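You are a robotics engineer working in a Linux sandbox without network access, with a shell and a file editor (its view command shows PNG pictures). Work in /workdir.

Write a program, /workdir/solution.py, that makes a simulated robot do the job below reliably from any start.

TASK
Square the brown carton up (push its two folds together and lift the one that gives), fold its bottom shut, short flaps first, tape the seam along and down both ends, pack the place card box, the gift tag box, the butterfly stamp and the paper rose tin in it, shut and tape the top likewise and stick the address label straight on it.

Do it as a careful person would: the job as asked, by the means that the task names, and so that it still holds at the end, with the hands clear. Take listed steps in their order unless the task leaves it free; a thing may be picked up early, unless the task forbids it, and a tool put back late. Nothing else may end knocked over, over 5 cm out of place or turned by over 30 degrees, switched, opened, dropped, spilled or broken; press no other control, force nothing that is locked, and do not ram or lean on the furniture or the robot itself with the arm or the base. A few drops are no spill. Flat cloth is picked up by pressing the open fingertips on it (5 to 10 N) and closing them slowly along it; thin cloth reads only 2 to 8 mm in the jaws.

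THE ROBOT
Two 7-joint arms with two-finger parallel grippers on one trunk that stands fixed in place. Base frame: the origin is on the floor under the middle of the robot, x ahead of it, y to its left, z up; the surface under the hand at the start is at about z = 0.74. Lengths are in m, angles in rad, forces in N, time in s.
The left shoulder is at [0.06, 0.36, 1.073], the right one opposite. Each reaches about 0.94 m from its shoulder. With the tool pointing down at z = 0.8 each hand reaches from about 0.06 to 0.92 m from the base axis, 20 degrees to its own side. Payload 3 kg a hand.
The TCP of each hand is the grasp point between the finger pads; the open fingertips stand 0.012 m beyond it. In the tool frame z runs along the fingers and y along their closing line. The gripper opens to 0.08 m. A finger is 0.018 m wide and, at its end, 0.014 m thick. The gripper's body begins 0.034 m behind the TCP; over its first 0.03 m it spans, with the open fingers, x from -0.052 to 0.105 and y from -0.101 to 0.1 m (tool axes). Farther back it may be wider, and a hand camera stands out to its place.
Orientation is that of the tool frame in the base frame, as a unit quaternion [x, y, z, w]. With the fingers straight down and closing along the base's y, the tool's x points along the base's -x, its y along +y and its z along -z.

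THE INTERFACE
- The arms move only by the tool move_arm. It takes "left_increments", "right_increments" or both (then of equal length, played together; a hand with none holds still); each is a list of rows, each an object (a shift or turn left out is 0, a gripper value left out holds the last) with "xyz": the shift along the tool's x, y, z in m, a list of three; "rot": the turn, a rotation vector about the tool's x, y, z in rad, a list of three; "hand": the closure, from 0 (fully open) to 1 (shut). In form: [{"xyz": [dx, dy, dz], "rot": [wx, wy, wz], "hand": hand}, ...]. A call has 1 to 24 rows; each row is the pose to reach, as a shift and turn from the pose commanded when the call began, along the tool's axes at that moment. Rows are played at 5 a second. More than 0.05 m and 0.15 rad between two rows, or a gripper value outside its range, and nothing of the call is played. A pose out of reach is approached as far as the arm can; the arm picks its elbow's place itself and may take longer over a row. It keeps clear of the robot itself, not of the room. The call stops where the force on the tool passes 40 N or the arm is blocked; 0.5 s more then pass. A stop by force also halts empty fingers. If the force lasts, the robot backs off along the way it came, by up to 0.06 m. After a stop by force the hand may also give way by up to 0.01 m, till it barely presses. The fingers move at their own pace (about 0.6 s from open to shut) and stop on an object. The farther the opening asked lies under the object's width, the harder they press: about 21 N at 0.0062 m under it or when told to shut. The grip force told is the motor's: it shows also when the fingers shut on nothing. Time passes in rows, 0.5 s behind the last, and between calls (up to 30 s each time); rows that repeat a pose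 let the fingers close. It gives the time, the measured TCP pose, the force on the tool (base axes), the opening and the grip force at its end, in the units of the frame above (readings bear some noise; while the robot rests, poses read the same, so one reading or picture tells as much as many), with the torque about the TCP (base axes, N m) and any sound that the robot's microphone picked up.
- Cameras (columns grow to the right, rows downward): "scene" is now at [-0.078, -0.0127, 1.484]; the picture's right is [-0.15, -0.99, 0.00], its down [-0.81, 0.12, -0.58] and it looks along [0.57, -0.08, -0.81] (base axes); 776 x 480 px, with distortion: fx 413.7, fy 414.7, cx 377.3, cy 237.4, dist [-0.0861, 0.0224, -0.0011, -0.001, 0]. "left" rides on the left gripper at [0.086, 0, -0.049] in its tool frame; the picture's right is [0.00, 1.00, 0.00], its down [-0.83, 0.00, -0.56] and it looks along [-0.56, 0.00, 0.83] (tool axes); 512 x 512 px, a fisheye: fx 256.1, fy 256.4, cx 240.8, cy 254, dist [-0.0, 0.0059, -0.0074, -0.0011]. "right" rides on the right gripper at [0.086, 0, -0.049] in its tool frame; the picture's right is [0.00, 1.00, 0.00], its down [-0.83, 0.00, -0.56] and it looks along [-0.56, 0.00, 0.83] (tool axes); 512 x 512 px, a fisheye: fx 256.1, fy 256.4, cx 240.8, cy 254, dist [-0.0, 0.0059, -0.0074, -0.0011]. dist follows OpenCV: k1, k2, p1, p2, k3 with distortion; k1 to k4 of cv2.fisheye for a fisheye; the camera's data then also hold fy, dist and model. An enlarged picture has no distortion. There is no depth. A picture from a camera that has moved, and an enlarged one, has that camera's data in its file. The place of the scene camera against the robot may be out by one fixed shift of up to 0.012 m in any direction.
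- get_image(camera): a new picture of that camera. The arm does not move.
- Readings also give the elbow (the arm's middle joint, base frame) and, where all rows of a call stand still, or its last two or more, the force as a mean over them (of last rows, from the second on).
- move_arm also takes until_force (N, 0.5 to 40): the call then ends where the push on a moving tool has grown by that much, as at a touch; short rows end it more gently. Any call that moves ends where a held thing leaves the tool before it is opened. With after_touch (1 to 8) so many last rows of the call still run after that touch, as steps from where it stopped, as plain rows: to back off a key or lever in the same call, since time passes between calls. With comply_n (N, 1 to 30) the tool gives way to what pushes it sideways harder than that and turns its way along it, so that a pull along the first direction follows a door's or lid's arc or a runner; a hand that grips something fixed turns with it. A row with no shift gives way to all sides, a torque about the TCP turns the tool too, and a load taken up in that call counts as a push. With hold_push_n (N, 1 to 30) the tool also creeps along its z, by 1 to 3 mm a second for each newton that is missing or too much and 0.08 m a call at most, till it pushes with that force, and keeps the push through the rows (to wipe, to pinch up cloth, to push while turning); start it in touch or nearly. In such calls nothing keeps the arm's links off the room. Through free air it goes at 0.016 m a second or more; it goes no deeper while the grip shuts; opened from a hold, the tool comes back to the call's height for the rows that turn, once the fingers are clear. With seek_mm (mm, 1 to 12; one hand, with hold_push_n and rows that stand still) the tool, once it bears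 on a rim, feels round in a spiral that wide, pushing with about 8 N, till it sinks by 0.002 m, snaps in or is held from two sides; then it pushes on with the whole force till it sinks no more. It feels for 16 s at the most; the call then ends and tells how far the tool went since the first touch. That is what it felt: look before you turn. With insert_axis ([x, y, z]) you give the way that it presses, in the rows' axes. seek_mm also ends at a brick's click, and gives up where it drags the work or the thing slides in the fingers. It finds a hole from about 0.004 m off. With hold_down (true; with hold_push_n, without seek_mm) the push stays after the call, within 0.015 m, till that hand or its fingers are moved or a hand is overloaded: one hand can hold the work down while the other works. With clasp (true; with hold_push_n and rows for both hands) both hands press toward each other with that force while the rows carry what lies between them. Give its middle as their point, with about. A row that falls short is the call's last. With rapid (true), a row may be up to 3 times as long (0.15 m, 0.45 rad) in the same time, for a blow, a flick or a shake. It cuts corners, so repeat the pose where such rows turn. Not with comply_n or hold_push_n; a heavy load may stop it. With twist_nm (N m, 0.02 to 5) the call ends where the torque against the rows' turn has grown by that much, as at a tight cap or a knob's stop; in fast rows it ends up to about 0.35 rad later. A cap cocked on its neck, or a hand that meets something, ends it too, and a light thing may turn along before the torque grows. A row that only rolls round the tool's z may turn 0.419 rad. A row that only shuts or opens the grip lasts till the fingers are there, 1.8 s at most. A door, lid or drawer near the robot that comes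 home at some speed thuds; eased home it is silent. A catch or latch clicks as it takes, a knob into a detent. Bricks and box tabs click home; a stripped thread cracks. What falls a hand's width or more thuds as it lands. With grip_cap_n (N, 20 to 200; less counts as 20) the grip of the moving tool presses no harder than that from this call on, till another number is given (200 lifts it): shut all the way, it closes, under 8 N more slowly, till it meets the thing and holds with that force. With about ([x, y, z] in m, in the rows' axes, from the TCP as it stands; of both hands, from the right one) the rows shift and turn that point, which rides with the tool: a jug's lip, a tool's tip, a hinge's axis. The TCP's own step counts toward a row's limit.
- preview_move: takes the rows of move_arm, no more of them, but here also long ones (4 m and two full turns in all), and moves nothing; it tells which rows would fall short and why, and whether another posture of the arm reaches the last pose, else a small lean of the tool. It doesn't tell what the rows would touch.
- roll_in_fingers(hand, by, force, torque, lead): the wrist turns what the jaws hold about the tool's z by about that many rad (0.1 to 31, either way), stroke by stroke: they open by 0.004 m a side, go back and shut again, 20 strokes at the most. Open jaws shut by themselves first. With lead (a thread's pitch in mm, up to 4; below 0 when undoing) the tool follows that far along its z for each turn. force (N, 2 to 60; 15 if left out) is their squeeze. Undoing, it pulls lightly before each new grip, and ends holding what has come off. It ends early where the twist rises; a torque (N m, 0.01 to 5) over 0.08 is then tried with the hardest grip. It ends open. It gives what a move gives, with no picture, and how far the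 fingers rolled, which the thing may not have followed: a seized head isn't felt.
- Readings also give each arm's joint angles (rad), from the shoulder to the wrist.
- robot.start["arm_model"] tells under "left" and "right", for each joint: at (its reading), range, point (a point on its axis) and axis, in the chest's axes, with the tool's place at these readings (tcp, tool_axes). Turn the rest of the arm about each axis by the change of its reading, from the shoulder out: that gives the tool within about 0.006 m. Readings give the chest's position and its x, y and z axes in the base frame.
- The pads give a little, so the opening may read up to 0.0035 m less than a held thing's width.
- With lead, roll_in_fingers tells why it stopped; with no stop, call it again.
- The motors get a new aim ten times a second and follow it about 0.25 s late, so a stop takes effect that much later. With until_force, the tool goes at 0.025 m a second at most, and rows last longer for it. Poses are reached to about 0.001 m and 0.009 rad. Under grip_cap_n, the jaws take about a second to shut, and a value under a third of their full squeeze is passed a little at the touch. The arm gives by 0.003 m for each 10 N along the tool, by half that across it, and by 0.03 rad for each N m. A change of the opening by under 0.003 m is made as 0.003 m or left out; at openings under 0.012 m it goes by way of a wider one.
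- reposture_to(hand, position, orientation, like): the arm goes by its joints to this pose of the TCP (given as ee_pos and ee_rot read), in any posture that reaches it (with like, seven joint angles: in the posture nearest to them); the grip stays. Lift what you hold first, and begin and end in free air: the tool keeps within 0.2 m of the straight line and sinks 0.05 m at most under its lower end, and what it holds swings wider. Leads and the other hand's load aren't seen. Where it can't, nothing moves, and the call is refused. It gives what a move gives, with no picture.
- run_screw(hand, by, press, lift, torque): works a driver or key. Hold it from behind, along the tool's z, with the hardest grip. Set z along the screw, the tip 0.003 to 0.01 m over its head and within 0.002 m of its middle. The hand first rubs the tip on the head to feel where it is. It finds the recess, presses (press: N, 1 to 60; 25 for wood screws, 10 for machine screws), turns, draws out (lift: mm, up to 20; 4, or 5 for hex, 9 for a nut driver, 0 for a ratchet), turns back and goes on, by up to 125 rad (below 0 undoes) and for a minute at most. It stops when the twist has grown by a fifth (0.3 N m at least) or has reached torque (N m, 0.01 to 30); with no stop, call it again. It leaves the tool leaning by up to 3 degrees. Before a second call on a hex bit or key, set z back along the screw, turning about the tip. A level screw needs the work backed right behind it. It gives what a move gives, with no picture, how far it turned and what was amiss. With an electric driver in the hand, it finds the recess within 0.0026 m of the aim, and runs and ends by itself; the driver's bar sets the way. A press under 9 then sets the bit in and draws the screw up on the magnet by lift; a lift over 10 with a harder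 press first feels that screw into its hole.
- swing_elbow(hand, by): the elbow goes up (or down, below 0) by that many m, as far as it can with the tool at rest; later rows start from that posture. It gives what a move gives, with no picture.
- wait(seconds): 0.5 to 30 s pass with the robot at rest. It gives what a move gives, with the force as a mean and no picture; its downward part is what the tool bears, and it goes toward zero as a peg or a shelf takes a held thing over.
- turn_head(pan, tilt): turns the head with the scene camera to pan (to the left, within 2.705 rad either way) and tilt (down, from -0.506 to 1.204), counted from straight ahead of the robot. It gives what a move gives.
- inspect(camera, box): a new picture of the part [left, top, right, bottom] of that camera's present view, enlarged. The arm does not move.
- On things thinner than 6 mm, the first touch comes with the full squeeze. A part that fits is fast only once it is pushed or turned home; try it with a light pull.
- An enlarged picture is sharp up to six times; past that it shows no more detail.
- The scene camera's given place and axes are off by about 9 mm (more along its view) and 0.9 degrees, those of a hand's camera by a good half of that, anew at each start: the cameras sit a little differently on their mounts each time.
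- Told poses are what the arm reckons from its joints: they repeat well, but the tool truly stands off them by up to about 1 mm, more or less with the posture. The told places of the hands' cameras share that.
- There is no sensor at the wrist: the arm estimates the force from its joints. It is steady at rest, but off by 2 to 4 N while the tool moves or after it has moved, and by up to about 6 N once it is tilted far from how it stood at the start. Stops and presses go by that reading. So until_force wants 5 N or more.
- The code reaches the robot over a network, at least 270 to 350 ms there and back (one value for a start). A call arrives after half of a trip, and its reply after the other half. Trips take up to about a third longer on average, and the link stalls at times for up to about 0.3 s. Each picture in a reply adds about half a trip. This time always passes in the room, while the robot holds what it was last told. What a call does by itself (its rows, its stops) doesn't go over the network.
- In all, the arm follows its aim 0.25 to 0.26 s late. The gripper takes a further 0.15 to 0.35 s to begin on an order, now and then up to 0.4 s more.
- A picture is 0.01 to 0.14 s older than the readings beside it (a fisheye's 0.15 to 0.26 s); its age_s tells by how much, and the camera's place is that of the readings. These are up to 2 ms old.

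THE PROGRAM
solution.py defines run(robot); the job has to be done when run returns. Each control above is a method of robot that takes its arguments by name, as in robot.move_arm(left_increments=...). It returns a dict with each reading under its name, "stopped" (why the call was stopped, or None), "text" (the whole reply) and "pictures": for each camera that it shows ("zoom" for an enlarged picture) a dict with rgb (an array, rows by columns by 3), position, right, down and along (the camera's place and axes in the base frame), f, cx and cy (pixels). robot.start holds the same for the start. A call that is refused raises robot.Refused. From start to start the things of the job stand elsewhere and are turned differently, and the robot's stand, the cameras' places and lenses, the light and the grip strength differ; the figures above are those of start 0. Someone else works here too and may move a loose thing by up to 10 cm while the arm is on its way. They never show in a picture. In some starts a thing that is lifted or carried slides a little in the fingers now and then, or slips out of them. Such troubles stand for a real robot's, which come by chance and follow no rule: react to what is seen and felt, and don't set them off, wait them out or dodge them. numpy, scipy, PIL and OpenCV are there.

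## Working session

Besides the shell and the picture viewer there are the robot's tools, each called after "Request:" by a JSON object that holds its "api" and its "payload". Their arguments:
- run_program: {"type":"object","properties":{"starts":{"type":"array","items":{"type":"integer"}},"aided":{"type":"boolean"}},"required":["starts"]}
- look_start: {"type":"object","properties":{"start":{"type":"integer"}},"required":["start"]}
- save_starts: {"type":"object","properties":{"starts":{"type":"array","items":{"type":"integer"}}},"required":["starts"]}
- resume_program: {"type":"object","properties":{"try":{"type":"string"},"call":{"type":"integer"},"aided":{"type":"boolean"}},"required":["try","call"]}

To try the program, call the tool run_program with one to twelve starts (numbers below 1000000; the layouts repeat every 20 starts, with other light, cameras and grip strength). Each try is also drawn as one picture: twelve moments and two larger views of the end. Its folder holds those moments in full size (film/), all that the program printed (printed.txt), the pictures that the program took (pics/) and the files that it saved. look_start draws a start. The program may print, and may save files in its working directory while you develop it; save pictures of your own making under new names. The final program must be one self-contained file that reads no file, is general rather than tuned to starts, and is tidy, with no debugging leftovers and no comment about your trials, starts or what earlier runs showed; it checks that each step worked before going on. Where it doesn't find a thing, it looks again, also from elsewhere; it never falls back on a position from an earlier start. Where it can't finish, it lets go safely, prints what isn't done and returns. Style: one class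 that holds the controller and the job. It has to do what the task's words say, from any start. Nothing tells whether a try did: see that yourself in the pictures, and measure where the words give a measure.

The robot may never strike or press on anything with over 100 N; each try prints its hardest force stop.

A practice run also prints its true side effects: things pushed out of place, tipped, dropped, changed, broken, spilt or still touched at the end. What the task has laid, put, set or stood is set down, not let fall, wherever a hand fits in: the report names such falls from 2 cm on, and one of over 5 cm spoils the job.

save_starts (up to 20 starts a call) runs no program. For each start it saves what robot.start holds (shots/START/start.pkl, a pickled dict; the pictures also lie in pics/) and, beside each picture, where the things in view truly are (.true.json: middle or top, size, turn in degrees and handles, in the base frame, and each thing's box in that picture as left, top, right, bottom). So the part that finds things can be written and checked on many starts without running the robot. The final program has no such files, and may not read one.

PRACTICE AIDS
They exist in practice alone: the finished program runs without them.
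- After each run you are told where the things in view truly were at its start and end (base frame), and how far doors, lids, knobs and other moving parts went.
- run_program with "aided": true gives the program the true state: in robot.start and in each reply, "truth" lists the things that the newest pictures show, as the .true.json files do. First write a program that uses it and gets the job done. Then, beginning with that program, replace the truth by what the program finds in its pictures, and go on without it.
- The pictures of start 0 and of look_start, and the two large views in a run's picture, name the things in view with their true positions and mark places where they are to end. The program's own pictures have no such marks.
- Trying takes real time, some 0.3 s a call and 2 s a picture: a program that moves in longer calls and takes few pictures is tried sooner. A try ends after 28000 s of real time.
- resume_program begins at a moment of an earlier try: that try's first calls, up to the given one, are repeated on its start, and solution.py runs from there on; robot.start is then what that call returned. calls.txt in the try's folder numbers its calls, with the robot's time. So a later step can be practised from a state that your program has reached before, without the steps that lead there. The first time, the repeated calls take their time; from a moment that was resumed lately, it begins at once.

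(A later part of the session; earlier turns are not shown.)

Request:
{"api": "run_program", "payload": {"starts": [390,391,392,393,394,395,396,397,398,399]}}

```text
start 390: the program ran to its end; ended at 1236 s after 563 calls; force stops 0; side effects: none; picture: runs/159_start390/film.png
truly, at the start (base frame, m): brown carton middle [0.439, 0.207, 0.742], turned -79.0 degrees; place card box middle [0.639, 0.53, 0.762], turned -140.0 degrees; brown carton inside top [0.395, 0.198, 0.818], turned -79.0 degrees; gift tag box middle [0.569, 0.467, 0.76], turned -140.0 degrees; butterfly stamp middle [0.554, 0.631, 0.759], turned -135.0 degrees; paper rose tin middle [0.482, 0.57, 0.762], turned -140.0 degrees; address label middle [0.406, -0.306, 0.815], turned -82.0 degrees; brown carton back wall middle [0.468, 0.06, 0.751], turned to 178.0 degrees (shut 90.0, open 0.0); brown carton back top flap middle [0.555, 0.077, 0.751], turned to -0.0 degrees (shut 90.0, open 0.0); red parcel tape gun middle [0.414, -0.124, 0.769], turned -12.0 degrees; brown carton back bottom flap middle [0.381, 0.042, 0.751], turned to 0.0 degrees (shut 90.0, open 0.0); order board middle [0.563, 0.547, 0.743], turned -140.0 degrees; carton leaflet middle [0.705, 0.156, 0.873], turned -89.0 degrees; brown carton front top flap middle [0.526, 0.224, 0.742], turned to 0.0 degrees (shut 90.0, open 0.0); brown carton front bottom flap middle [0.352, 0.189, 0.742], turned to 0.0 degrees (shut 90.0, open 0.0); brown carton left wall middle [0.432, 0.241, 0.748], turned to 2.0 degrees (shut 90.0, open 0.0)
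truly, at the end (base frame, m): brown carton middle [0.498, 0.209, 0.792], turned -109.0 degrees; address label middle [0.456, 0.211, 0.845], turned 160.0 degrees; brown carton left top flap middle [0.449, 0.3, 0.839], turned to 90.0 degrees (shut 90.0, open 0.0); brown carton left wall middle [0.46, 0.337, 0.792], turned to 87.5 degrees (shut 90.0, open 0.0); brown carton front top flap middle [0.461, 0.221, 0.843], turned to 90.3 degrees (shut 90.0, open 0.0); label feeder middle [0.431, -0.302, 0.777], turned -82.0 degrees; brown carton back top flap middle [0.386, 0.241, 0.843], turned to 90.1 degrees (shut 90.0, open 0.0); order board middle [0.563, 0.547, 0.743], turned -140.0 degrees; carton leaflet middle [0.705, 0.156, 0.873], turned -89.0 degrees; tea towel middle [0.695, -0.586, 0.756], its own corners [[0.67, -0.513, 0.741], [0.567, -0.609, 0.741], [0.812, -0.639, 0.744], [0.743, -0.471, 0.742]], 28% lying open; brown carton right top flap middle [0.398, 0.162, 0.839], turned to 90.3 degrees (shut 90.0, open 0.0); brown carton back wall middle [0.35, 0.253, 0.792], turned to 92.5 degrees (shut 90.0, open 0.0); red parcel tape gun middle [0.415, -0.13, 0.769], turned -11.0 degrees
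truly, parts that move: brown carton back wall turns from 90 (shut) to 0 (open) degrees: 178 at the start, 45.8 to 178 on the way, 92.5 at the end; brown carton back top flap turns from 90 (shut) to 0 (open) degrees: -0 at the start, -87.8 to 90.3 on the way, 90.1 at the end; brown carton back bottom flap turns from 90 (shut) to 0 (open) degrees: 0 at the start, 0 to 90.3 on the way, 90 at the end; brown carton front top flap turns from 90 (shut) to 0 (open) degrees: 0 at the start, -85.2 to 90.3 on the way, 90.3 at the end; brown carton front bottom flap turns from 90 (shut) to 0 (open) degrees: 0 at the start, 0 to 90.3 on the way, 90 at the end; brown carton left wall turns from 90 (shut) to 0 (open) degrees: 2 at the start, 2 to 134.2 on the way, 87.5 at the end; brown carton left top flap turns from 90 (shut) to 0 (open) degrees: 0 at the start, 0 to 168.5 on the way, 90 at the end; brown carton right bottom flap turns from 90 (shut) to 0 (open) degrees: -0 at the start, -0 to 169.7 on the way, 89.7 at the end
The job is done.

start 391: the program ran to its end; ended at 675 s after 295 calls; force stops 2, the hardest at 40 N; side effects: none; picture: runs/159_start391/film.png
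truly, at the start (base frame, m): brown carton middle [0.634, 0.079, 0.742], turned -90.0 degrees; place card box middle [0.631, 0.294, 0.762], turned 123.0 degrees; brown carton inside top [0.589, 0.079, 0.818], turned -90.0 degrees; gift tag box middle [0.578, 0.372, 0.76], turned 123.0 degrees; butterfly stamp middle [0.742, 0.365, 0.759], turned 128.0 degrees; paper rose tin middle [0.691, 0.445, 0.762], turned 123.0 degrees; address label middle [0.632, -0.492, 0.815], turned -112.0 degrees; order board middle [0.658, 0.367, 0.743], turned 123.0 degrees; brown carton back bottom flap middle [0.544, -0.071, 0.751], turned to 0.0 degrees (shut 90.0, open 0.0); brown carton right bottom flap middle [0.547, -0.106, 0.744], turned to -0.0 degrees (shut 90.0, open 0.0); brown carton front bottom flap middle [0.545, 0.079, 0.742], turned to 0.0 degrees (shut 90.0, open 0.0); brown carton left bottom flap middle [0.549, 0.114, 0.748], turned to 0.0 degrees (shut 90.0, open 0.0); brown carton back wall middle [0.632, -0.071, 0.751], turned to 178.0 degrees (shut 90.0, open 0.0); brown carton left wall middle [0.634, 0.114, 0.748], turned to 2.0 degrees (shut 90.0, open 0.0); brown carton back top flap middle [0.721, -0.072, 0.751], turned to 0.0 degrees (shut 90.0, open 0.0)
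truly, at the end (base frame, m): brown carton middle [0.683, 0.184, 0.833], turned 95.0 degrees; place card box middle [0.631, 0.294, 0.762], turned 123.0 degrees; brown carton inside top [0.744, 0.189, 0.768], turned 95.0 degrees; gift tag box middle [0.578, 0.372, 0.76], turned 123.0 degrees; butterfly stamp middle [0.742, 0.365, 0.759], turned 128.0 degrees; paper rose tin middle [0.691, 0.445, 0.762], turned 123.0 degrees; address label middle [0.632, -0.492, 0.815], turned -112.0 degrees; brown carton right top flap middle [0.771, 0.305, 0.893], turned to 1.0 degrees (shut 90.0, open 0.0); brown carton front top flap middle [0.702, 0.185, 0.919], turned to -9.8 degrees (shut 90.0, open 0.0); brown carton right wall middle [0.748, 0.304, 0.811], turned to 87.6 degrees (shut 90.0, open 0.0); label feeder middle [0.656, -0.502, 0.777], turned -112.0 degrees; red parcel tape gun middle [0.627, -0.319, 0.769], turned -7.0 degrees; order board middle [0.658, 0.367, 0.743], turned 123.0 degrees; brown carton back top flap middle [0.859, 0.204, 0.873], turned to -7.4 degrees (shut 90.0, open 0.0); brown carton front bottom flap middle [0.706, 0.186, 0.774], turned to 90.3 degrees (shut 90.0, open 0.0); brown carton left top flap middle [0.789, 0.084, 0.893], turned to 0.9 degrees (shut 90.0, open 0.0)
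truly, parts that move: brown carton back bottom flap turns from 90 (shut) to 0 (open) degrees: 0 at the start, 0 to 90.3 on the way, 90.1 at the end; brown carton right bottom flap turns from 90 (shut) to 0 (open) degrees: -0 at the start, -0 to 162.8 on the way, 90 at the end; brown carton front bottom flap turns from 90 (shut) to 0 (open) degrees: 0 at the start, 0 to 90.4 on the way, 90.3 at the end; brown carton left bottom flap turns from 90 (shut) to 0 (open) degrees: 0 at the start, 0 to 172 on the way, 89.9 at the end; brown carton back wall turns from 90 (shut) to 0 (open) degrees: 178 at the start, 45.8 to 178 on the way, 92.4 at the end; brown carton left wall turns from 90 (shut) to 0 (open) degrees: 2 at the start, 2 to 134.2 on the way, 87.6 at the end; brown carton back top flap turns from 90 (shut) to 0 (open) degrees: 0 at the start, -16.3 to 0.7 on the way, -7.4 at the end; brown carton right wall turns from 90 (shut) to 0 (open) degrees: 2 at the start, 2 to 90.2 on the way, 87.6 at the end
Trouble: stopped in row 7 (right hand): the force on the tool passed its limit at 40 N (the readings are from after the stop); the commanded pose is now the measured one.
Trouble: the left hand fell short of its pose.
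Trouble: stopped in row 3 (left hand): the force on the tool passed its limit at 40 N (the readings are from after the stop) (hand on the other arm); the commanded pose is now the measured one.
Not done: spread the top flaps, pack the place card box, pack the gift tag box, pack the butterfly stamp, pack the paper rose tin, fold the top shut, tape the top, stick the label on.

start 392: the program ran to its end; ended at 1274 s after 576 calls; force stops 0; side effects: none; picture: runs/159_start392/film.png
truly, at the start (base frame, m): brown carton middle [0.487, 0.25, 0.742], turned -83.0 degrees; place card box middle [0.551, 0.504, 0.762], turned 99.0 degrees; brown carton inside top [0.443, 0.245, 0.818], turned -83.0 degrees; gift tag box middle [0.534, 0.597, 0.76], turned 99.0 degrees; butterfly stamp middle [0.681, 0.524, 0.759], turned 104.0 degrees; paper rose tin middle [0.667, 0.617, 0.762], turned 99.0 degrees; address label middle [0.476, -0.317, 0.815], turned -105.0 degrees; brown carton back wall middle [0.505, 0.101, 0.751], turned to 178.0 degrees (shut 90.0, open 0.0); brown carton back bottom flap middle [0.416, 0.091, 0.751], turned to 0.0 degrees (shut 90.0, open 0.0); brown carton back top flap middle [0.593, 0.111, 0.751], turned to 0.0 degrees (shut 90.0, open 0.0); red parcel tape gun middle [0.477, -0.132, 0.769], turned 10.0 degrees; brown carton front bottom flap middle [0.399, 0.24, 0.742], turned to 0.0 degrees (shut 90.0, open 0.0); carton leaflet middle [0.776, 0.078, 0.873], turned -95.0 degrees; brown carton left wall middle [0.483, 0.285, 0.748], turned to 2.0 degrees (shut 90.0, open 0.0); brown carton front top flap middle [0.576, 0.26, 0.742], turned to 0.0 degrees (shut 90.0, open 0.0); brown carton left bottom flap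 middle [0.399, 0.275, 0.748], turned to 0.0 degrees (shut 90.0, open 0.0)
truly, at the end (base frame, m): brown carton middle [0.584, 0.168, 0.792], turned -109.0 degrees; address label middle [0.543, 0.176, 0.845], turned 162.0 degrees; brown carton left top flap middle [0.536, 0.259, 0.839], turned to 90.0 degrees (shut 90.0, open 0.0); brown carton left wall middle [0.547, 0.296, 0.792], turned to 87.5 degrees (shut 90.0, open 0.0); label feeder middle [0.501, -0.323, 0.777], turned -105.0 degrees; brown carton front top flap middle [0.548, 0.181, 0.843], turned to 90.3 degrees (shut 90.0, open 0.0); brown carton back top flap middle [0.473, 0.2, 0.843], turned to 90.2 degrees (shut 90.0, open 0.0); order board middle [0.605, 0.56, 0.743], turned 99.0 degrees; brown carton back wall middle [0.436, 0.213, 0.792], turned to 92.5 degrees (shut 90.0, open 0.0); brown carton right top flap middle [0.485, 0.121, 0.838], turned to 91.9 degrees (shut 90.0, open 0.0); tea towel middle [0.745, -0.586, 0.756], its own corners [[0.72, -0.513, 0.741], [0.617, -0.609, 0.741], [0.862, -0.639, 0.744], [0.793, -0.471, 0.742]], 28% lying open; carton leaflet middle [0.776, 0.078, 0.873], turned -95.0 degrees; brown carton right wall middle [0.473, 0.085, 0.792], turned to 87.5 degrees (shut 90.0, open 0.0); red parcel tape gun middle [0.465, -0.107, 0.769], turned 10.0 degrees
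truly, parts that move: brown carton back wall turns from 90 (shut) to 0 (open) degrees: 178 at the start, 45.4 to 178 on the way, 92.5 at the end; brown carton back bottom flap turns from 90 (shut) to 0 (open) degrees: 0 at the start, 0 to 90.3 on the way, 90 at the end; brown carton back top flap turns from 90 (shut) to 0 (open) degrees: 0 at the start, -87 to 90.4 on the way, 90.2 at the end; brown carton front bottom flap turns from 90 (shut) to 0 (open) degrees: 0 at the start, 0 to 90.3 on the way, 90 at the end; brown carton left wall turns from 90 (shut) to 0 (open) degrees: 2 at the start, 2 to 134.6 on the way, 87.5 at the end; brown carton front top flap turns from 90 (shut) to 0 (open) degrees: 0 at the start, -85.8 to 90.3 on the way, 90.3 at the end; brown carton left bottom flap turns from 90 (shut) to 0 (open) degrees: 0 at the start, 0 to 167.1 on the way, 89.7 at the end; brown carton left top flap turns from 90 (shut) to 0 (open) degrees: 0 at the start, 0 to 166.8 on the way, 90 at the end
The job is done.

start 393: the program ran to its end; ended at 1224 s after 561 calls; force stops 0; side effects: none; picture: runs/159_start393/film.png
truly, at the start (base frame, m): brown carton middle [0.416, 0.106, 0.742], turned -80.0 degrees; place card box middle [0.405, 0.375, 0.762], turned 122.0 degrees; brown carton inside top [0.372, 0.098, 0.818], turned -80.0 degrees; gift tag box middle [0.353, 0.454, 0.76], turned 122.0 degrees; butterfly stamp middle [0.517, 0.445, 0.759], turned 127.0 degrees; paper rose tin middle [0.468, 0.525, 0.762], turned 122.0 degrees; address label middle [0.459, -0.399, 0.815], turned -115.0 degrees; brown carton back top flap middle [0.531, -0.025, 0.751], turned to 0.0 degrees (shut 90.0, open 0.0); carton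 leaflet middle [0.748, 0.004, 0.873], turned -98.0 degrees; brown carton back wall middle [0.443, -0.041, 0.751], turned to 178.0 degrees (shut 90.0, open 0.0); order board middle [0.433, 0.448, 0.743], turned 122.0 degrees; brown carton front top flap middle [0.503, 0.122, 0.742], turned to 0.0 degrees (shut 90.0, open 0.0); brown carton left top flap middle [0.493, 0.156, 0.748], turned to 0.0 degrees (shut 90.0, open 0.0); red parcel tape gun middle [0.443, -0.21, 0.769], turned -6.0 degrees; brown carton back bottom flap middle [0.356, -0.057, 0.751], turned to 0.0 degrees (shut 90.0, open 0.0); brown carton left wall middle [0.41, 0.141, 0.748], turned to 2.0 degrees (shut 90.0, open 0.0)
truly, at the end (base frame, m): brown carton middle [0.56, 0.092, 0.792], turned -109.0 degrees; address label middle [0.528, 0.107, 0.845], turned -20.0 degrees; label feeder middle [0.483, -0.41, 0.777], turned -115.0 degrees; brown carton left top flap middle [0.512, 0.184, 0.839], turned to 90.0 degrees (shut 90.0, open 0.0); brown carton left wall middle [0.523, 0.22, 0.792], turned to 87.5 degrees (shut 90.0, open 0.0); order board middle [0.433, 0.448, 0.743], turned 122.0 degrees; red parcel tape gun middle [0.442, -0.219, 0.769], turned -11.0 degrees; brown carton front top flap middle [0.524, 0.105, 0.843], turned to 90.3 degrees (shut 90.0, open 0.0); brown carton back top flap middle [0.449, 0.124, 0.843], turned to 90.1 degrees (shut 90.0, open 0.0); brown carton back wall middle [0.413, 0.137, 0.793], turned to 92.5 degrees (shut 90.0, open 0.0); tea towel middle [0.695, -0.685, 0.756], its own corners [[0.67, -0.613, 0.741], [0.567, -0.709, 0.741], [0.812, -0.739, 0.744], [0.743, -0.57, 0.742]], 28% lying open
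truly, parts that move: brown carton back top flap turns from 90 (shut) to 0 (open) degrees: 0 at the start, -85.5 to 90.3 on the way, 90.1 at the end; brown carton back wall turns from 90 (shut) to 0 (open) degrees: 178 at the start, 46 to 178 on the way, 92.5 at the end; brown carton front top flap turns from 90 (shut) to 0 (open) degrees: 0 at the start, -87.4 to 90.3 on the way, 90.3 at the end; brown carton left top flap turns from 90 (shut) to 0 (open) degrees: 0 at the start, 0 to 167 on the way, 90 at the end; brown carton back bottom flap turns from 90 (shut) to 0 (open) degrees: 0 at the start, 0 to 90.3 on the way, 89.9 at the end; brown carton left wall turns from 90 (shut) to 0 (open) degrees: 2 at the start, 2 to 134 on the way, 87.5 at the end; brown carton right bottom flap turns from 90 (shut) to 0 (open) degrees: -0 at the start, -0 to 165.3 on the way, 89.7 at the end; brown carton right top flap turns from 90 (shut) to 0 (open) degrees: -0 at the start, -0 to 170.8 on the way, 90.7 at the end
The job is done.

start 394: the program ran to its end; ended at 1236 s after 557 calls; force stops 0; side effects: none; picture: runs/159_start394/film.png
truly, at the start (base frame, m): brown carton middle [0.415, 0.064, 0.742], turned -66.0 degrees; place card box middle [0.416, 0.33, 0.762], turned 81.0 degrees; brown carton inside top [0.374, 0.046, 0.818], turned -66.0 degrees; gift tag box middle [0.427, 0.423, 0.76], turned 81.0 degrees; butterfly stamp middle [0.546, 0.309, 0.759], turned 86.0 degrees; paper rose tin middle [0.561, 0.402, 0.762], turned 81.0 degrees; address label middle [0.499, -0.448, 0.815], turned -82.0 degrees; brown carton back top flap middle [0.556, -0.038, 0.751], turned to 0.0 degrees (shut 90.0, open 0.0); brown carton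 back wall middle [0.475, -0.074, 0.751], turned to 178.0 degrees (shut 90.0, open 0.0); red parcel tape gun middle [0.486, -0.28, 0.769], turned 6.0 degrees; brown carton back bottom flap middle [0.393, -0.109, 0.751], turned to 0.0 degrees (shut 90.0, open 0.0); carton leaflet middle [0.768, 0.046, 0.873], turned -98.0 degrees; order board middle [0.484, 0.366, 0.743], turned 81.0 degrees; brown carton front top flap middle [0.496, 0.099, 0.742], turned to 0.0 degrees (shut 90.0, open 0.0); brown carton left top flap middle [0.479, 0.13, 0.748], turned to 0.0 degrees (shut 90.0, open 0.0); brown carton left wall middle [0.401, 0.096, 0.748], turned to 2.0 degrees (shut 90.0, open 0.0)
truly, at the end (base frame, m): brown carton middle [0.584, 0.047, 0.792], turned -107.0 degrees; address label middle [0.548, 0.055, 0.845], turned -16.0 degrees; label feeder middle [0.525, -0.444, 0.777], turned -82.0 degrees; red parcel tape gun middle [0.51, -0.254, 0.769], turned 8.0 degrees; order board middle [0.484, 0.366, 0.743], turned 81.0 degrees; brown carton left top flap middle [0.532, 0.136, 0.839], turned to 90.0 degrees (shut 90.0, open 0.0); brown carton left wall middle [0.541, 0.173, 0.792], turned to 87.5 degrees (shut 90.0, open 0.0); brown carton front top flap middle [0.547, 0.058, 0.843], turned to 90.3 degrees (shut 90.0, open 0.0); brown carton back top flap middle [0.472, 0.073, 0.843], turned to 90.1 degrees (shut 90.0, open 0.0)
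truly, parts that move: brown carton back top flap turns from 90 (shut) to 0 (open) degrees: 0 at the start, -87.6 to 90.4 on the way, 90.1 at the end; brown carton back wall turns from 90 (shut) to 0 (open) degrees: 178 at the start, 46.1 to 178 on the way, 92.5 at the end; brown carton back bottom flap turns from 90 (shut) to 0 (open) degrees: 0 at the start, 0 to 90.3 on the way, 89.9 at the end; brown carton front top flap turns from 90 (shut) to 0 (open) degrees: 0 at the start, -86.1 to 90.3 on the way, 90.3 at the end; brown carton left top flap turns from 90 (shut) to 0 (open) degrees: 0 at the start, 0 to 165.7 on the way, 90 at the end; brown carton left wall turns from 90 (shut) to 0 (open) degrees: 2 at the start, 2 to 133.9 on the way, 87.5 at the end; brown carton right bottom flap turns from 90 (shut) to 0 (open) degrees: -0 at the start, -0 to 165.7 on the way, 89.7 at the end; brown carton right wall turns from 90 (shut) to 0 (open) degrees: 2 at the start, 2 to 90.9 on the way, 87.5 at the end
The job is done.

start 395: the program ran to its end; ended at 1201 s after 544 calls; force stops 0; side effects: none; picture: runs/159_start395/film.png
truly, at the start (base frame, m): brown carton middle [0.49, 0.012, 0.742], turned -77.0 degrees; place card box middle [0.546, 0.298, 0.762], turned 94.0 degrees; brown carton inside top [0.447, 0.001, 0.818], turned -77.0 degrees; gift tag box middle [0.537, 0.391, 0.76], turned 94.0 degrees; butterfly stamp middle [0.677, 0.306, 0.759], turned 99.0 degrees; paper rose tin middle [0.672, 0.4, 0.762], turned 94.0 degrees; address label middle [0.538, -0.516, 0.815], turned -81.0 degrees; brown carton back wall middle [0.525, -0.134, 0.751], turned to 178.0 degrees (shut 90.0, open 0.0); order board middle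 [0.605, 0.348, 0.743], turned 94.0 degrees; brown carton back top flap middle [0.611, -0.114, 0.751], turned to -0.0 degrees (shut 90.0, open 0.0); brown carton back bottom flap middle [0.438, -0.155, 0.751], turned to 0.0 degrees (shut 90.0, open 0.0); red parcel tape gun middle [0.56, -0.345, 0.769], turned -3.0 degrees; carton leaflet middle [0.76, -0.045, 0.873], turned -87.0 degrees; brown carton front top flap middle [0.577, 0.032, 0.742], turned to 0.0 degrees (shut 90.0, open 0.0); brown carton front bottom flap middle [0.404, -0.009, 0.742], turned to 0.0 degrees (shut 90.0, open 0.0); brown carton left wall middle [0.482, 0.046, 0.748], turned to 2.0 degrees (shut 90.0, open 0.0)
truly, at the end (base frame, m): brown carton middle [0.56, 0.04, 0.792], turned -107.0 degrees; address label middle [0.519, 0.048, 0.845], turned -16.0 degrees; red parcel tape gun middle [0.561, -0.341, 0.769], turned -6.0 degrees; label feeder middle [0.563, -0.513, 0.777], turned -81.0 degrees; order board middle [0.605, 0.348, 0.743], turned 94.0 degrees; brown carton left top flap middle [0.508, 0.13, 0.839], turned to 90.0 degrees (shut 90.0, open 0.0); brown carton left wall middle [0.518, 0.167, 0.792], turned to 88.2 degrees (shut 90.0, open 0.0); brown carton front top flap middle [0.523, 0.051, 0.843], turned to 90.3 degrees (shut 90.0, open 0.0); brown carton back top flap middle [0.448, 0.069, 0.843], turned to 90.1 degrees (shut 90.0, open 0.0)
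truly, parts that move: brown carton back wall turns from 90 (shut) to 0 (open) degrees: 178 at the start, 45 to 178 on the way, 91.8 at the end; brown carton back top flap turns from 90 (shut) to 0 (open) degrees: -0 at the start, -86.8 to 90.3 on the way, 90.1 at the end; brown carton back bottom flap turns from 90 (shut) to 0 (open) degrees: 0 at the start, 0 to 90.3 on the way, 90 at the end; brown carton front top flap turns from 90 (shut) to 0 (open) degrees: 0 at the start, -87 to 90.3 on the way, 90.3 at the end; brown carton front bottom flap turns from 90 (shut) to 0 (open) degrees: 0 at the start, 0 to 90.3 on the way, 90 at the end; brown carton left wall turns from 90 (shut) to 0 (open) degrees: 2 at the start, 2 to 135 on the way, 88.2 at the end; brown carton left top flap turns from 90 (shut) to 0 (open) degrees: 0 at the start, 0 to 166.1 on the way, 90 at the end; brown carton right wall turns from 90 (shut) to 0 (open) degrees: 2 at the start, 2 to 89.8 on the way, 88.2 at the end
The job is done.

start 396: the program ran to its end; ended at 1266 s after 576 calls; force stops 0; side effects: none; picture: runs/159_start396/film.png
truly, at the start (base frame, m): brown carton middle [0.51, 0.17, 0.742], turned -90.0 degrees; place card box middle [0.686, 0.567, 0.762], turned -45.0 degrees; brown carton inside top [0.465, 0.17, 0.818], turned -90.0 degrees; gift tag box middle [0.755, 0.503, 0.76], turned -45.0 degrees; butterfly stamp middle [0.593, 0.473, 0.759], turned -40.0 degrees; paper rose tin middle [0.66, 0.407, 0.762], turned -45.0 degrees; address label middle [0.544, -0.335, 0.815], turned -90.0 degrees; brown carton back top flap middle [0.599, 0.02, 0.751], turned to 0.0 degrees (shut 90.0, open 0.0); carton leaflet middle [0.83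, 0.08, 0.873], turned -90.0 degrees; brown carton back wall middle [0.51, 0.02, 0.751], turned to 178.0 degrees (shut 90.0, open 0.0); order board middle [0.676, 0.49, 0.743], turned -45.0 degrees; red parcel tape gun middle [0.53, -0.19, 0.769], turned 0.0 degrees; brown carton left wall middle [0.51, 0.205, 0.748], turned to 2.0 degrees (shut 90.0, open 0.0); brown carton left bottom flap middle [0.425, 0.205, 0.748], turned to 0.0 degrees (shut 90.0, open 0.0); brown carton front top flap middle [0.599, 0.17, 0.742], turned to 0.0 degrees (shut 90.0, open 0.0); brown carton left top flap middle [0.595, 0.205, 0.748], turned to 0.0 degrees (shut 90.0, open 0.0)
truly, at the end (base frame, m): brown carton middle [0.588, 0.181, 0.792], turned -108.0 degrees; address label middle [0.551, 0.193, 0.845], turned -17.0 degrees; brown carton left top flap middle [0.538, 0.272, 0.839], turned to 90.8 degrees (shut 90.0, open 0.0); brown carton left wall middle [0.548, 0.308, 0.792], turned to 87.4 degrees (shut 90.0, open 0.0); label feeder middle [0.57, -0.335, 0.777], turned -90.0 degrees; brown carton front top flap middle [0.551, 0.193, 0.843], turned to 90.3 degrees (shut 90.0, open 0.0); brown carton back top flap middle [0.476, 0.211, 0.843], turned to 90.1 degrees (shut 90.0, open 0.0); order board middle [0.676, 0.49, 0.743], turned -45.0 degrees; brown carton back wall middle [0.44, 0.222, 0.793], turned to 92.6 degrees (shut 90.0, open 0.0); brown carton right top flap middle [0.49, 0.132, 0.839], turned to 90.3 degrees (shut 90.0, open 0.0); red parcel tape gun middle [0.503, -0.189, 0.769], turned -6.0 degrees; brown carton back bottom flap middle [0.476, 0.211, 0.742], turned to 89.9 degrees (shut 90.0, open 0.0); brown carton right wall middle [0.479, 0.095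, 0.792], turned to 87.4 degrees (shut 90.0, open 0.0); tea towel middle [0.795, -0.636, 0.756], its own corners [[0.77, -0.563, 0.741], [0.667, -0.659, 0.741], [0.912, -0.689, 0.744], [0.843, -0.521, 0.742]], 28% lying open
truly, parts that move: brown carton back top flap turns from 90 (shut) to 0 (open) degrees: 0 at the start, -86.6 to 90.3 on the way, 90.1 at the end; brown carton back wall turns from 90 (shut) to 0 (open) degrees: 178 at the start, 45.6 to 178 on the way, 92.6 at the end; brown carton left wall turns from 90 (shut) to 0 (open) degrees: 2 at the start, 2 to 134.4 on the way, 87.4 at the end; brown carton left bottom flap turns from 90 (shut) to 0 (open) degrees: 0 at the start, 0 to 166.8 on the way, 89.7 at the end; brown carton front top flap turns from 90 (shut) to 0 (open) degrees: 0 at the start, -86.4 to 90.3 on the way, 90.3 at the end; brown carton left top flap turns from 90 (shut) to 0 (open) degrees: 0 at the start, 0 to 170.5 on the way, 90.8 at the end; brown carton back bottom flap turns from 90 (shut) to 0 (open) degrees: 0 at the start, 0 to 90.3 on the way, 89.9 at the end; brown carton front bottom flap turns from 90 (shut) to 0 (open) degrees: 0 at the start, 0 to 90.3 on the way, 90 at the end
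The job is done.

start 397: the program ran to its end; ended at 1382 s after 635 calls; force stops 0; side effects: none; picture: runs/159_start397/film.png
truly, at the start (base frame, m): place card box middle [0.623, 0.389, 0.762], turned -81.0 degrees; brown carton inside top [0.486, 0.095, 0.818], turned -105.0 degrees; gift tag box middle [0.641, 0.297, 0.76], turned -81.0 degrees; butterfly stamp middle [0.493, 0.368, 0.759], turned -76.0 degrees; paper rose tin middle [0.508, 0.275, 0.762], turned -81.0 degrees; address label middle [0.572, -0.517, 0.815], turned -75.0 degrees; brown carton back wall middle [0.49, -0.062, 0.751], turned to 178.0 degrees (shut 90.0, open 0.0); brown carton back bottom flap middle [0.404, -0.039, 0.751], turned to 0.0 degrees (shut 90.0, open 0.0); brown carton back top flap middle [0.576, -0.085, 0.751], turned to 0.0 degrees (shut 90.0, open 0.0); brown carton front bottom flap middle [0.443, 0.106, 0.742], turned to 0.0 degrees (shut 90.0, open 0.0); order board middle [0.57, 0.333, 0.743], turned -81.0 degrees; brown carton left wall middle [0.538, 0.117, 0.748], turned to 2.0 degrees (shut 90.0, open 0.0); brown carton front top flap middle [0.614, 0.06, 0.742], turned to 0.0 degrees (shut 90.0, open 0.0); brown carton left bottom flap middle [0.456, 0.139, 0.748], turned to 0.0 degrees (shut 90.0, open 0.0); brown carton left top flap middle [0.62, 0.095, 0.748], turned to 0.0 degrees (shut 90.0, open 0.0); red parcel tape gun middle [0.526, -0.306, 0.769], turned 2.0 degrees
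truly, at the end (base frame, m): brown carton middle [0.58, 0.041, 0.792], turned -108.0 degrees; address label middle [0.544, 0.057, 0.845], turned -18.0 degrees; label feeder middle [0.597, -0.511, 0.777], turned -75.0 degrees; red parcel tape gun middle [0.53, -0.328, 0.769], turned -2.0 degrees; order board middle [0.57, 0.333, 0.743], turned -81.0 degrees; brown carton left top flap middle [0.529, 0.131, 0.839], turned to 90.0 degrees (shut 90.0, open 0.0); brown carton left wall middle [0.539, 0.168, 0.792], turned to 87.5 degrees (shut 90.0, open 0.0); brown carton front top flap middle [0.543, 0.053, 0.843], turned to 90.3 degrees (shut 90.0, open 0.0); brown carton back top flap middle [0.468, 0.07, 0.843], turned to 90.1 degrees (shut 90.0, open 0.0)
truly, parts that move: brown carton back wall turns from 90 (shut) to 0 (open) degrees: 178 at the start, 45.1 to 178 on the way, 92.5 at the end; brown carton back bottom flap turns from 90 (shut) to 0 (open) degrees: 0 at the start, 0 to 90.3 on the way, 89.9 at the end; brown carton back top flap turns from 90 (shut) to 0 (open) degrees: 0 at the start, -87.6 to 90.3 on the way, 90.1 at the end; brown carton front bottom flap turns from 90 (shut) to 0 (open) degrees: 0 at the start, 0 to 90.3 on the way, 89.9 at the end; brown carton left wall turns from 90 (shut) to 0 (open) degrees: 2 at the start, 2 to 134.9 on the way, 87.5 at the end; brown carton front top flap turns from 90 (shut) to 0 (open) degrees: 0 at the start, -87 to 90.3 on the way, 90.3 at the end; brown carton left bottom flap turns from 90 (shut) to 0 (open) degrees: 0 at the start, 0 to 166.7 on the way, 89.7 at the end; brown carton left top flap turns from 90 (shut) to 0 (open) degrees: 0 at the start, 0 to 164.5 on the way, 90 at the end
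Trouble: the gun slipped out of the right hand.
The job is done.

start 398: the program ran to its end; ended at 1274 s after 594 calls; force stops 0; side effects: none; picture: runs/159_start398/film.png
truly, at the start (base frame, m): brown carton middle [0.452, 0.01, 0.742], turned -79.0 degrees; place card box middle [0.463, 0.24, 0.762], turned 148.0 degrees; brown carton inside top [0.408, 0.001, 0.818], turned -79.0 degrees; gift tag box middle [0.381, 0.287, 0.76], turned 148.0 degrees; butterfly stamp middle [0.533, 0.352, 0.759], turned 153.0 degrees; paper rose tin middle [0.453, 0.402, 0.762], turned 148.0 degrees; address label middle [0.501, -0.527, 0.815], turned -70.0 degrees; brown carton back top flap middle [0.567, -0.12, 0.751], turned to 0.0 degrees (shut 90.0, open 0.0); order board middle [0.456, 0.318, 0.743], turned 148.0 degrees; brown carton back wall middle [0.48, -0.137, 0.751], turned to 178.0 degrees (shut 90.0, open 0.0); brown carton front top flap middle [0.539, 0.027, 0.742], turned to 0.0 degrees (shut 90.0, open 0.0); brown carton left top flap middle [0.528, 0.06, 0.748], turned to 0.0 degrees (shut 90.0, open 0.0); brown carton back bottom flap middle [0.393, -0.154, 0.751], turned to 0.0 degrees (shut 90.0, open 0.0); brown carton left wall middle [0.445, 0.044, 0.748], turned to 2.0 degrees (shut 90.0, open 0.0); brown carton front bottom flap middle [0.364, -0.007, 0.742], turned to 0.0 degrees (shut 90.0, open 0.0); brown carton left bottom flap middle [0.362, 0.028, 0.748], turned to 0.0 degrees (shut 90.0, open 0.0)
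truly, at the end (base frame, m): brown carton middle [0.491, -0.01, 0.792], turned -109.0 degrees; address label middle [0.452, 0.006, 0.845], turned -19.0 degrees; label feeder middle [0.526, -0.518, 0.777], turned -70.0 degrees; red parcel tape gun middle [0.487, -0.328, 0.769], turned 3.0 degrees; order board middle [0.456, 0.318, 0.743], turned 148.0 degrees; brown carton left wall middle [0.453, 0.117, 0.792], turned to 87.5 degrees (shut 90.0, open 0.0); brown carton left top flap middle [0.442, 0.081, 0.839], turned to 90.0 degrees (shut 90.0, open 0.0)
truly, parts that move: brown carton back top flap turns from 90 (shut) to 0 (open) degrees: 0 at the start, -87.6 to 90.3 on the way, 90.1 at the end; brown carton back wall turns from 90 (shut) to 0 (open) degrees: 178 at the start, 46.1 to 178 on the way, 92.5 at the end; brown carton front top flap turns from 90 (shut) to 0 (open) degrees: 0 at the start, -87.4 to 90.3 on the way, 90.3 at the end; brown carton left top flap turns from 90 (shut) to 0 (open) degrees: 0 at the start, 0 to 167.2 on the way, 90 at the end; brown carton back bottom flap turns from 90 (shut) to 0 (open) degrees: 0 at the start, 0 to 90.3 on the way, 90 at the end; brown carton left wall turns from 90 (shut) to 0 (open) degrees: 2 at the start, 2 to 133.9 on the way, 87.5 at the end; brown carton front bottom flap turns from 90 (shut) to 0 (open) degrees: 0 at the start, 0 to 90.3 on the way, 90 at the end; brown carton left bottom flap turns from 90 (shut) to 0 (open) degrees: 0 at the start, 0 to 169.2 on the way, 89.7 at the end
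Trouble: the gun slipped out of the right hand.
The job is done.

start 399: the program ran to its end; ended at 1269 s after 558 calls; force stops 0; side effects: none; picture: runs/159_start399/film.png
truly, at the start (base frame, m): brown carton middle [0.356, 0.149, 0.742], turned -85.0 degrees; place card box middle [0.442, 0.388, 0.762], turned 100.0 degrees; brown carton inside top [0.312, 0.146, 0.818], turned -85.0 degrees; gift tag box middle [0.423, 0.48, 0.76], turned 100.0 degrees; butterfly stamp middle [0.572, 0.41, 0.759], turned 105.0 degrees; paper rose tin middle [0.556, 0.502, 0.762], turned 100.0 degrees; address label middle [0.468, -0.418, 0.815], turned -94.0 degrees; brown carton back top flap middle [0.457, 0.008, 0.751], turned to 0.0 degrees (shut 90.0, open 0.0); brown carton front top flap middle [0.445, 0.157, 0.742], turned to 0.0 degrees (shut 90.0, open 0.0); brown carton left top flap middle [0.438, 0.192, 0.748], turned to 0.0 degrees (shut 90.0, open 0.0); order board middle [0.495, 0.444, 0.743], turned 100.0 degrees; brown carton back wall middle [0.369, 0.0, 0.751], turned to 178.0 degrees (shut 90.0, open 0.0); carton leaflet middle [0.722, 0.074, 0.873], turned -83.0 degrees; brown carton left wall middle [0.353, 0.184, 0.748], turned to 2.0 degrees (shut 90.0, open 0.0); brown carton back bottom flap middle [0.28, -0.008, 0.751], turned to 0.0 degrees (shut 90.0, open 0.0); brown carton front bottom flap middle [0.268, 0.142, 0.742], turned to 0.0 degrees (shut 90.0, open 0.0)
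truly, at the end (base frame, m): brown carton middle [0.505, 0.12, 0.792], turned -108.0 degrees; address label middle [0.464, 0.129, 0.845], turned -18.0 degrees; label feeder middle [0.494, -0.42, 0.777], turned -94.0 degrees; brown carton left top flap middle [0.454, 0.21, 0.839], turned to 90.0 degrees (shut 90.0, open 0.0); brown carton left wall middle [0.464, 0.247, 0.792], turned to 87.5 degrees (shut 90.0, open 0.0); order board middle [0.495, 0.444, 0.743], turned 100.0 degrees; brown carton front top flap middle [0.468, 0.132, 0.843], turned to 90.3 degrees (shut 90.0, open 0.0); red parcel tape gun middle [0.4, -0.231, 0.769], turned 1.0 degrees; brown carton back top flap middle [0.393, 0.149, 0.843], turned to 90.1 degrees (shut 90.0, open 0.0); carton leaflet middle [0.722, 0.074, 0.873], turned -83.0 degrees; tea towel middle [0.695, -0.686, 0.756], its own corners [[0.67, -0.613, 0.741], [0.567, -0.709, 0.741], [0.812, -0.739, 0.744], [0.743, -0.571, 0.742]], 28% lying open; brown carton back wall middle [0.356, 0.161, 0.792], turned to 92.5 degrees (shut 90.0, open 0.0)
truly, parts that move: brown carton back top flap turns from 90 (shut) to 0 (open) degrees: 0 at the start, -86.8 to 90.3 on the way, 90.1 at the end; brown carton front top flap turns from 90 (shut) to 0 (open) degrees: 0 at the start, -86.6 to 90.3 on the way, 90.3 at the end; brown carton left top flap turns from 90 (shut) to 0 (open) degrees: 0 at the start, 0 to 164.7 on the way, 90 at the end; brown carton back wall turns from 90 (shut) to 0 (open) degrees: 178 at the start, 45.9 to 178 on the way, 92.5 at the end; brown carton left wall turns from 90 (shut) to 0 (open) degrees: 2 at the start, 2 to 134.1 on the way, 87.5 at the end; brown carton back bottom flap turns from 90 (shut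) to 0 (open) degrees: 0 at the start, 0 to 90.3 on the way, 90 at the end; brown carton front bottom flap turns from 90 (shut) to 0 (open) degrees: 0 at the start, 0 to 90.3 on the way, 90 at the end; brown carton right wall turns from 90 (shut) to 0 (open) degrees: 2 at the start, 2 to 134.1 on the way, 87.5 at the end
The job is done.
```

View /workdir/runs/159_start391/film.png

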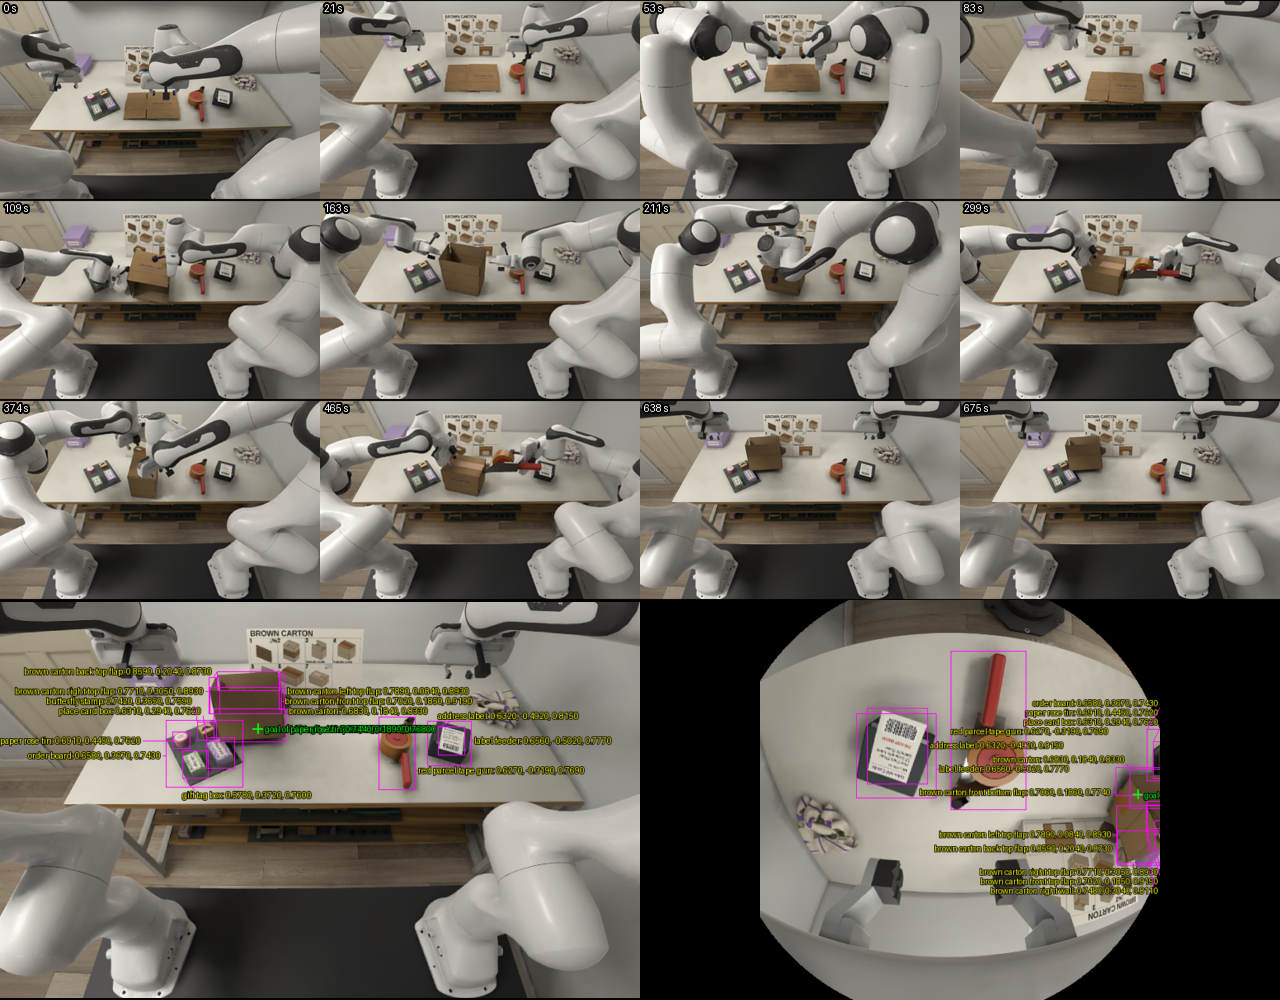

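```bash
cd /workdir; sed -n 238,295p runs/159_start391/calls.txt | tr '\n' ';'; echo; ls runs/159_start391/pics/*.png | tail -n 12 | xargs -n1 basename | tr '\n' ' '; sed -n '/def stand_up/,$p' src/40_carton.py
```

```text
238 541.0 s reposture_to;239 544.1 s reposture_to;240 545.3 s move_arm;241 545.6 s inspect;242 550.8 s reposture_to;243 554.4 s reposture_to;244 556.5 s move_arm;245 556.8 s inspect;246 559.4 s move_arm;247 561.5 s move_arm;248 563.2 s move_arm;249 567.1 s move_arm;250 569.4 s move_arm;251 571.0 s move_arm;252 572.6 s move_arm;253 573.8 s move_arm;254 576.1 s move_arm;255 579.1 s reposture_to;256 583.0 s reposture_to;257 584.1 s move_arm;258 584.5 s inspect;259 589.5 s reposture_to;260 592.9 s move_arm;261 593.2 s inspect;262 595.7 s move_arm;263 598.1 s move_arm;264 599.9 s move_arm;265 601.9 s move_arm;266 603.9 s move_arm;267 607.9 s reposture_to;268 612.2 s reposture_to;269 613.3 s move_arm;270 617.3 s reposture_to;271 621.1 s reposture_to;272 623.2 s move_arm;273 623.6 s inspect;274 626.4 s move_arm;275 629.6 s reposture_to;276 632.9 s reposture_to;277 634.0 s move_arm;278 634.4 s inspect;279 636.5 s move_arm;280 637.6 s move_arm;281 638.0 s get_image;282 642.9 s move_arm;283 644.6 s move_arm;284 647.3 s move_arm;285 650.4 s move_arm;286 654.0 s reposture_to;287 656.8 s reposture_to;288 658.6 s move_arm;289 662.9 s reposture_to;290 664.2 s move_arm;291 666.1 s move_arm;292 668.0 s move_arm;293 670.0 s move_arm;294 673.4 s reposture_to;295 674.6 s move_arm;
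224_right.png 227_right.png 261_right.png 265_zoom.png 269_zoom.png 282_zoom.png 287_zoom.png 301_zoom.png 304_zoom.png 317_zoom.png 322_zoom.png 325_scene.png     def stand_up(self):
        gun = self.places['gun']
        self.places['gun'] = self.gun_stand([self.at_gun(*GUN_HELD)])
        self.places['site'] = self.station(BOTTOM_UP, self.clasp(STAND_UP, 90, 0.015), self.clasp(LAY_DOWN, 0, 0.015))
        self.places['gun'] = gun
        self.roll_over(STAND_UP, self.places['site'], standing(BOTTOM_UP, 0, True))

    def lay_down(self):
        places = self.grid(self.places['carton'], np.arange(-8, 13) * 0.01, np.arange(-8, 9) * 0.01,
                           np.arange(-2, 7) * 5)
        steps = [self.clasp(LAY_DOWN, 90, 0.015), self.clasp(SET_UPRIGHT, 0, 0.015)]
        room = np.min([self.room(self.swept(steps), places, self.around_carton()),
                       self.room(self.beads(block(-0.127, 0.053, -END, END, 0)), places, self.around_carton()),
                       self.room(self.beads(block(-0.06, 0.053, -END, END, 0)), places, ['table edge'])], axis=0)
        strain = (0.06 * np.linalg.norm((places - (0.55, 0.05, TABLE, -5)) * (1, 0.5, 0, 0.003), axis=1)
                  + self.cramp(steps, places, 0.3) / 4)
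        self.roll_over(LAY_DOWN, self.roomiest(places, room, strain), lying(LID, 87.5, 90))

    def set_upright(self):
        self.places['site'] = self.station(UPRIGHT, self.clasp(SET_UPRIGHT, 90, 0.015))
        self.roll_over(SET_UPRIGHT, self.places['site'], standing(UPRIGHT, 0, True))

    def turn_on(self, mid, diagonal, yaw, onward):
        """Turns the shut carton to a yaw at its site, between fingers that stand round two opposite corners.

        Its ends are alike, so from then on it counts as being at the onward yaw."""
        def turning(start):
            return [placed(start + (goal - start) * k / 20, self.at_corners(diagonal, height, 0.0005))
                    for k in range(21)]

        site, height = self.places['site'], mid + LID - 0.025
        goal, clear = site + (0, 0, 0, yaw), self.at_corners(diagonal, height, 0.014)
        place = self.approach('carton', clear, 0.06, 0.05, turning(self.places['carton']))
        self.play(place, clear, pace=0.02)
        self.move(turning(place)[0], pace=0.004)
        for first in (0, 5, 10, 15):
            self.places['carton'] = place + (goal - place) * (first + 2.5) / 20
            self.move(*turning(place)[first + 1:first + 6])
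        self.play(goal, clear, pace=0.004)
        self.play(goal, shifted(clear, 0.06 * Z), pace=0.02)
        self.leave(site + (0, 0, 0, onward), self.shapes, 0)

    # ------------------------------------------------------------------ the flaps

    def fold_short_flaps(self, hinge, most):
        """Bends the short flaps right down to the end walls, from where they spring back to about level."""
        steps = [self.at_short_flaps(hinge, angle, np.interp(angle, (0, 90), (0.055, 0.038)),
                                     np.clip(165 - angle, -3, 30))
                 for angle in (-14, 0, 30, 60, 90, 110, 125, 140, 150, 160, 168, most, most, 160, 140, 120, 100, 80)]
        steps.append(shifted(steps[1], 0.1 * Z))
        place = self.approach('carton', steps[0], 0.09, 0.08, course(self.places['carton'], steps))
        self.play(place, steps[0], pace=0.03)
        for part in (steps[1:8], steps[8:13], steps[13:-1]):
            self.play(place, *part, pace=0.007)
        self.play(place, steps[-1])

    def fold_long_flaps(self, hinge, spread):
        """Folds the long flaps down from how far they lean out. Returns False if they catch on the short ones."""
        start = self.beside_long_flaps(hinge, spread)
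        steps = [self.at_long_flaps(hinge, angle, np.interp(angle, (0, 90), (0.052, 0.037)), min(15 + 0.3 * angle, 30))
                 for angle in (0, 15, 30, 45, 60, 75, 90, 100)]
        away = shifted(self.at_long_flaps(hinge, -10, 0.06, 15), 0.05 * Z)
        place = self.approach('carton', start, 0.06, 0.032, course(self.places['carton'], [*steps, away]))
        free = self.play(place, start, *steps[:4], pace=0.006, until_force=18)
        if free:
            self.play(place, *steps[4:], pace=0.006)
            self.play(place, self.at_long_flaps(hinge, 30, 0.06, 24), pace=0.01)
        self.play(place, away)
        return free

    def fold_flaps(self, mid, spread):
        self.fetch(mid)
        for most in (175, 180, 184):
            self.fold_short_flaps(mid + HINGE, most)
            self.shapes = standing(mid, -spread)
            if self.fold_long_flaps(mid + HINGE, spread):
                return self.leave(self.places['carton'], standing(mid, 42))
        raise RuntimeError('the long flaps catch on the short ones')

    def spread_flaps(self):
        """Bends the long top flaps outward, so that a hand fits in between."""
        self.fetch(UPRIGHT)
        hinge = UPRIGHT + HINGE
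        start = self.at_long_flaps(hinge, 14, 0.06, 30, -1)
        bending = [self.at_long_flaps(hinge, angle, 0.06, 30 + angle / 4, -1) for angle in range(0, -91, -15)]
        easing = [self.at_long_flaps(hinge, angle, 0.06, 10, -1) for angle in (-65, -40, -15)]
        place = self.approach('carton', start, 0.08, 0.032, course(self.places['carton'], bending + easing))
        self.play(place, start, pace=0.02)
        self.play(place, *bending, pace=0.007)
        self.play(place, *easing, pace=0.01)
        self.leave(place, standing(UPRIGHT, -SPREAD, True))
```

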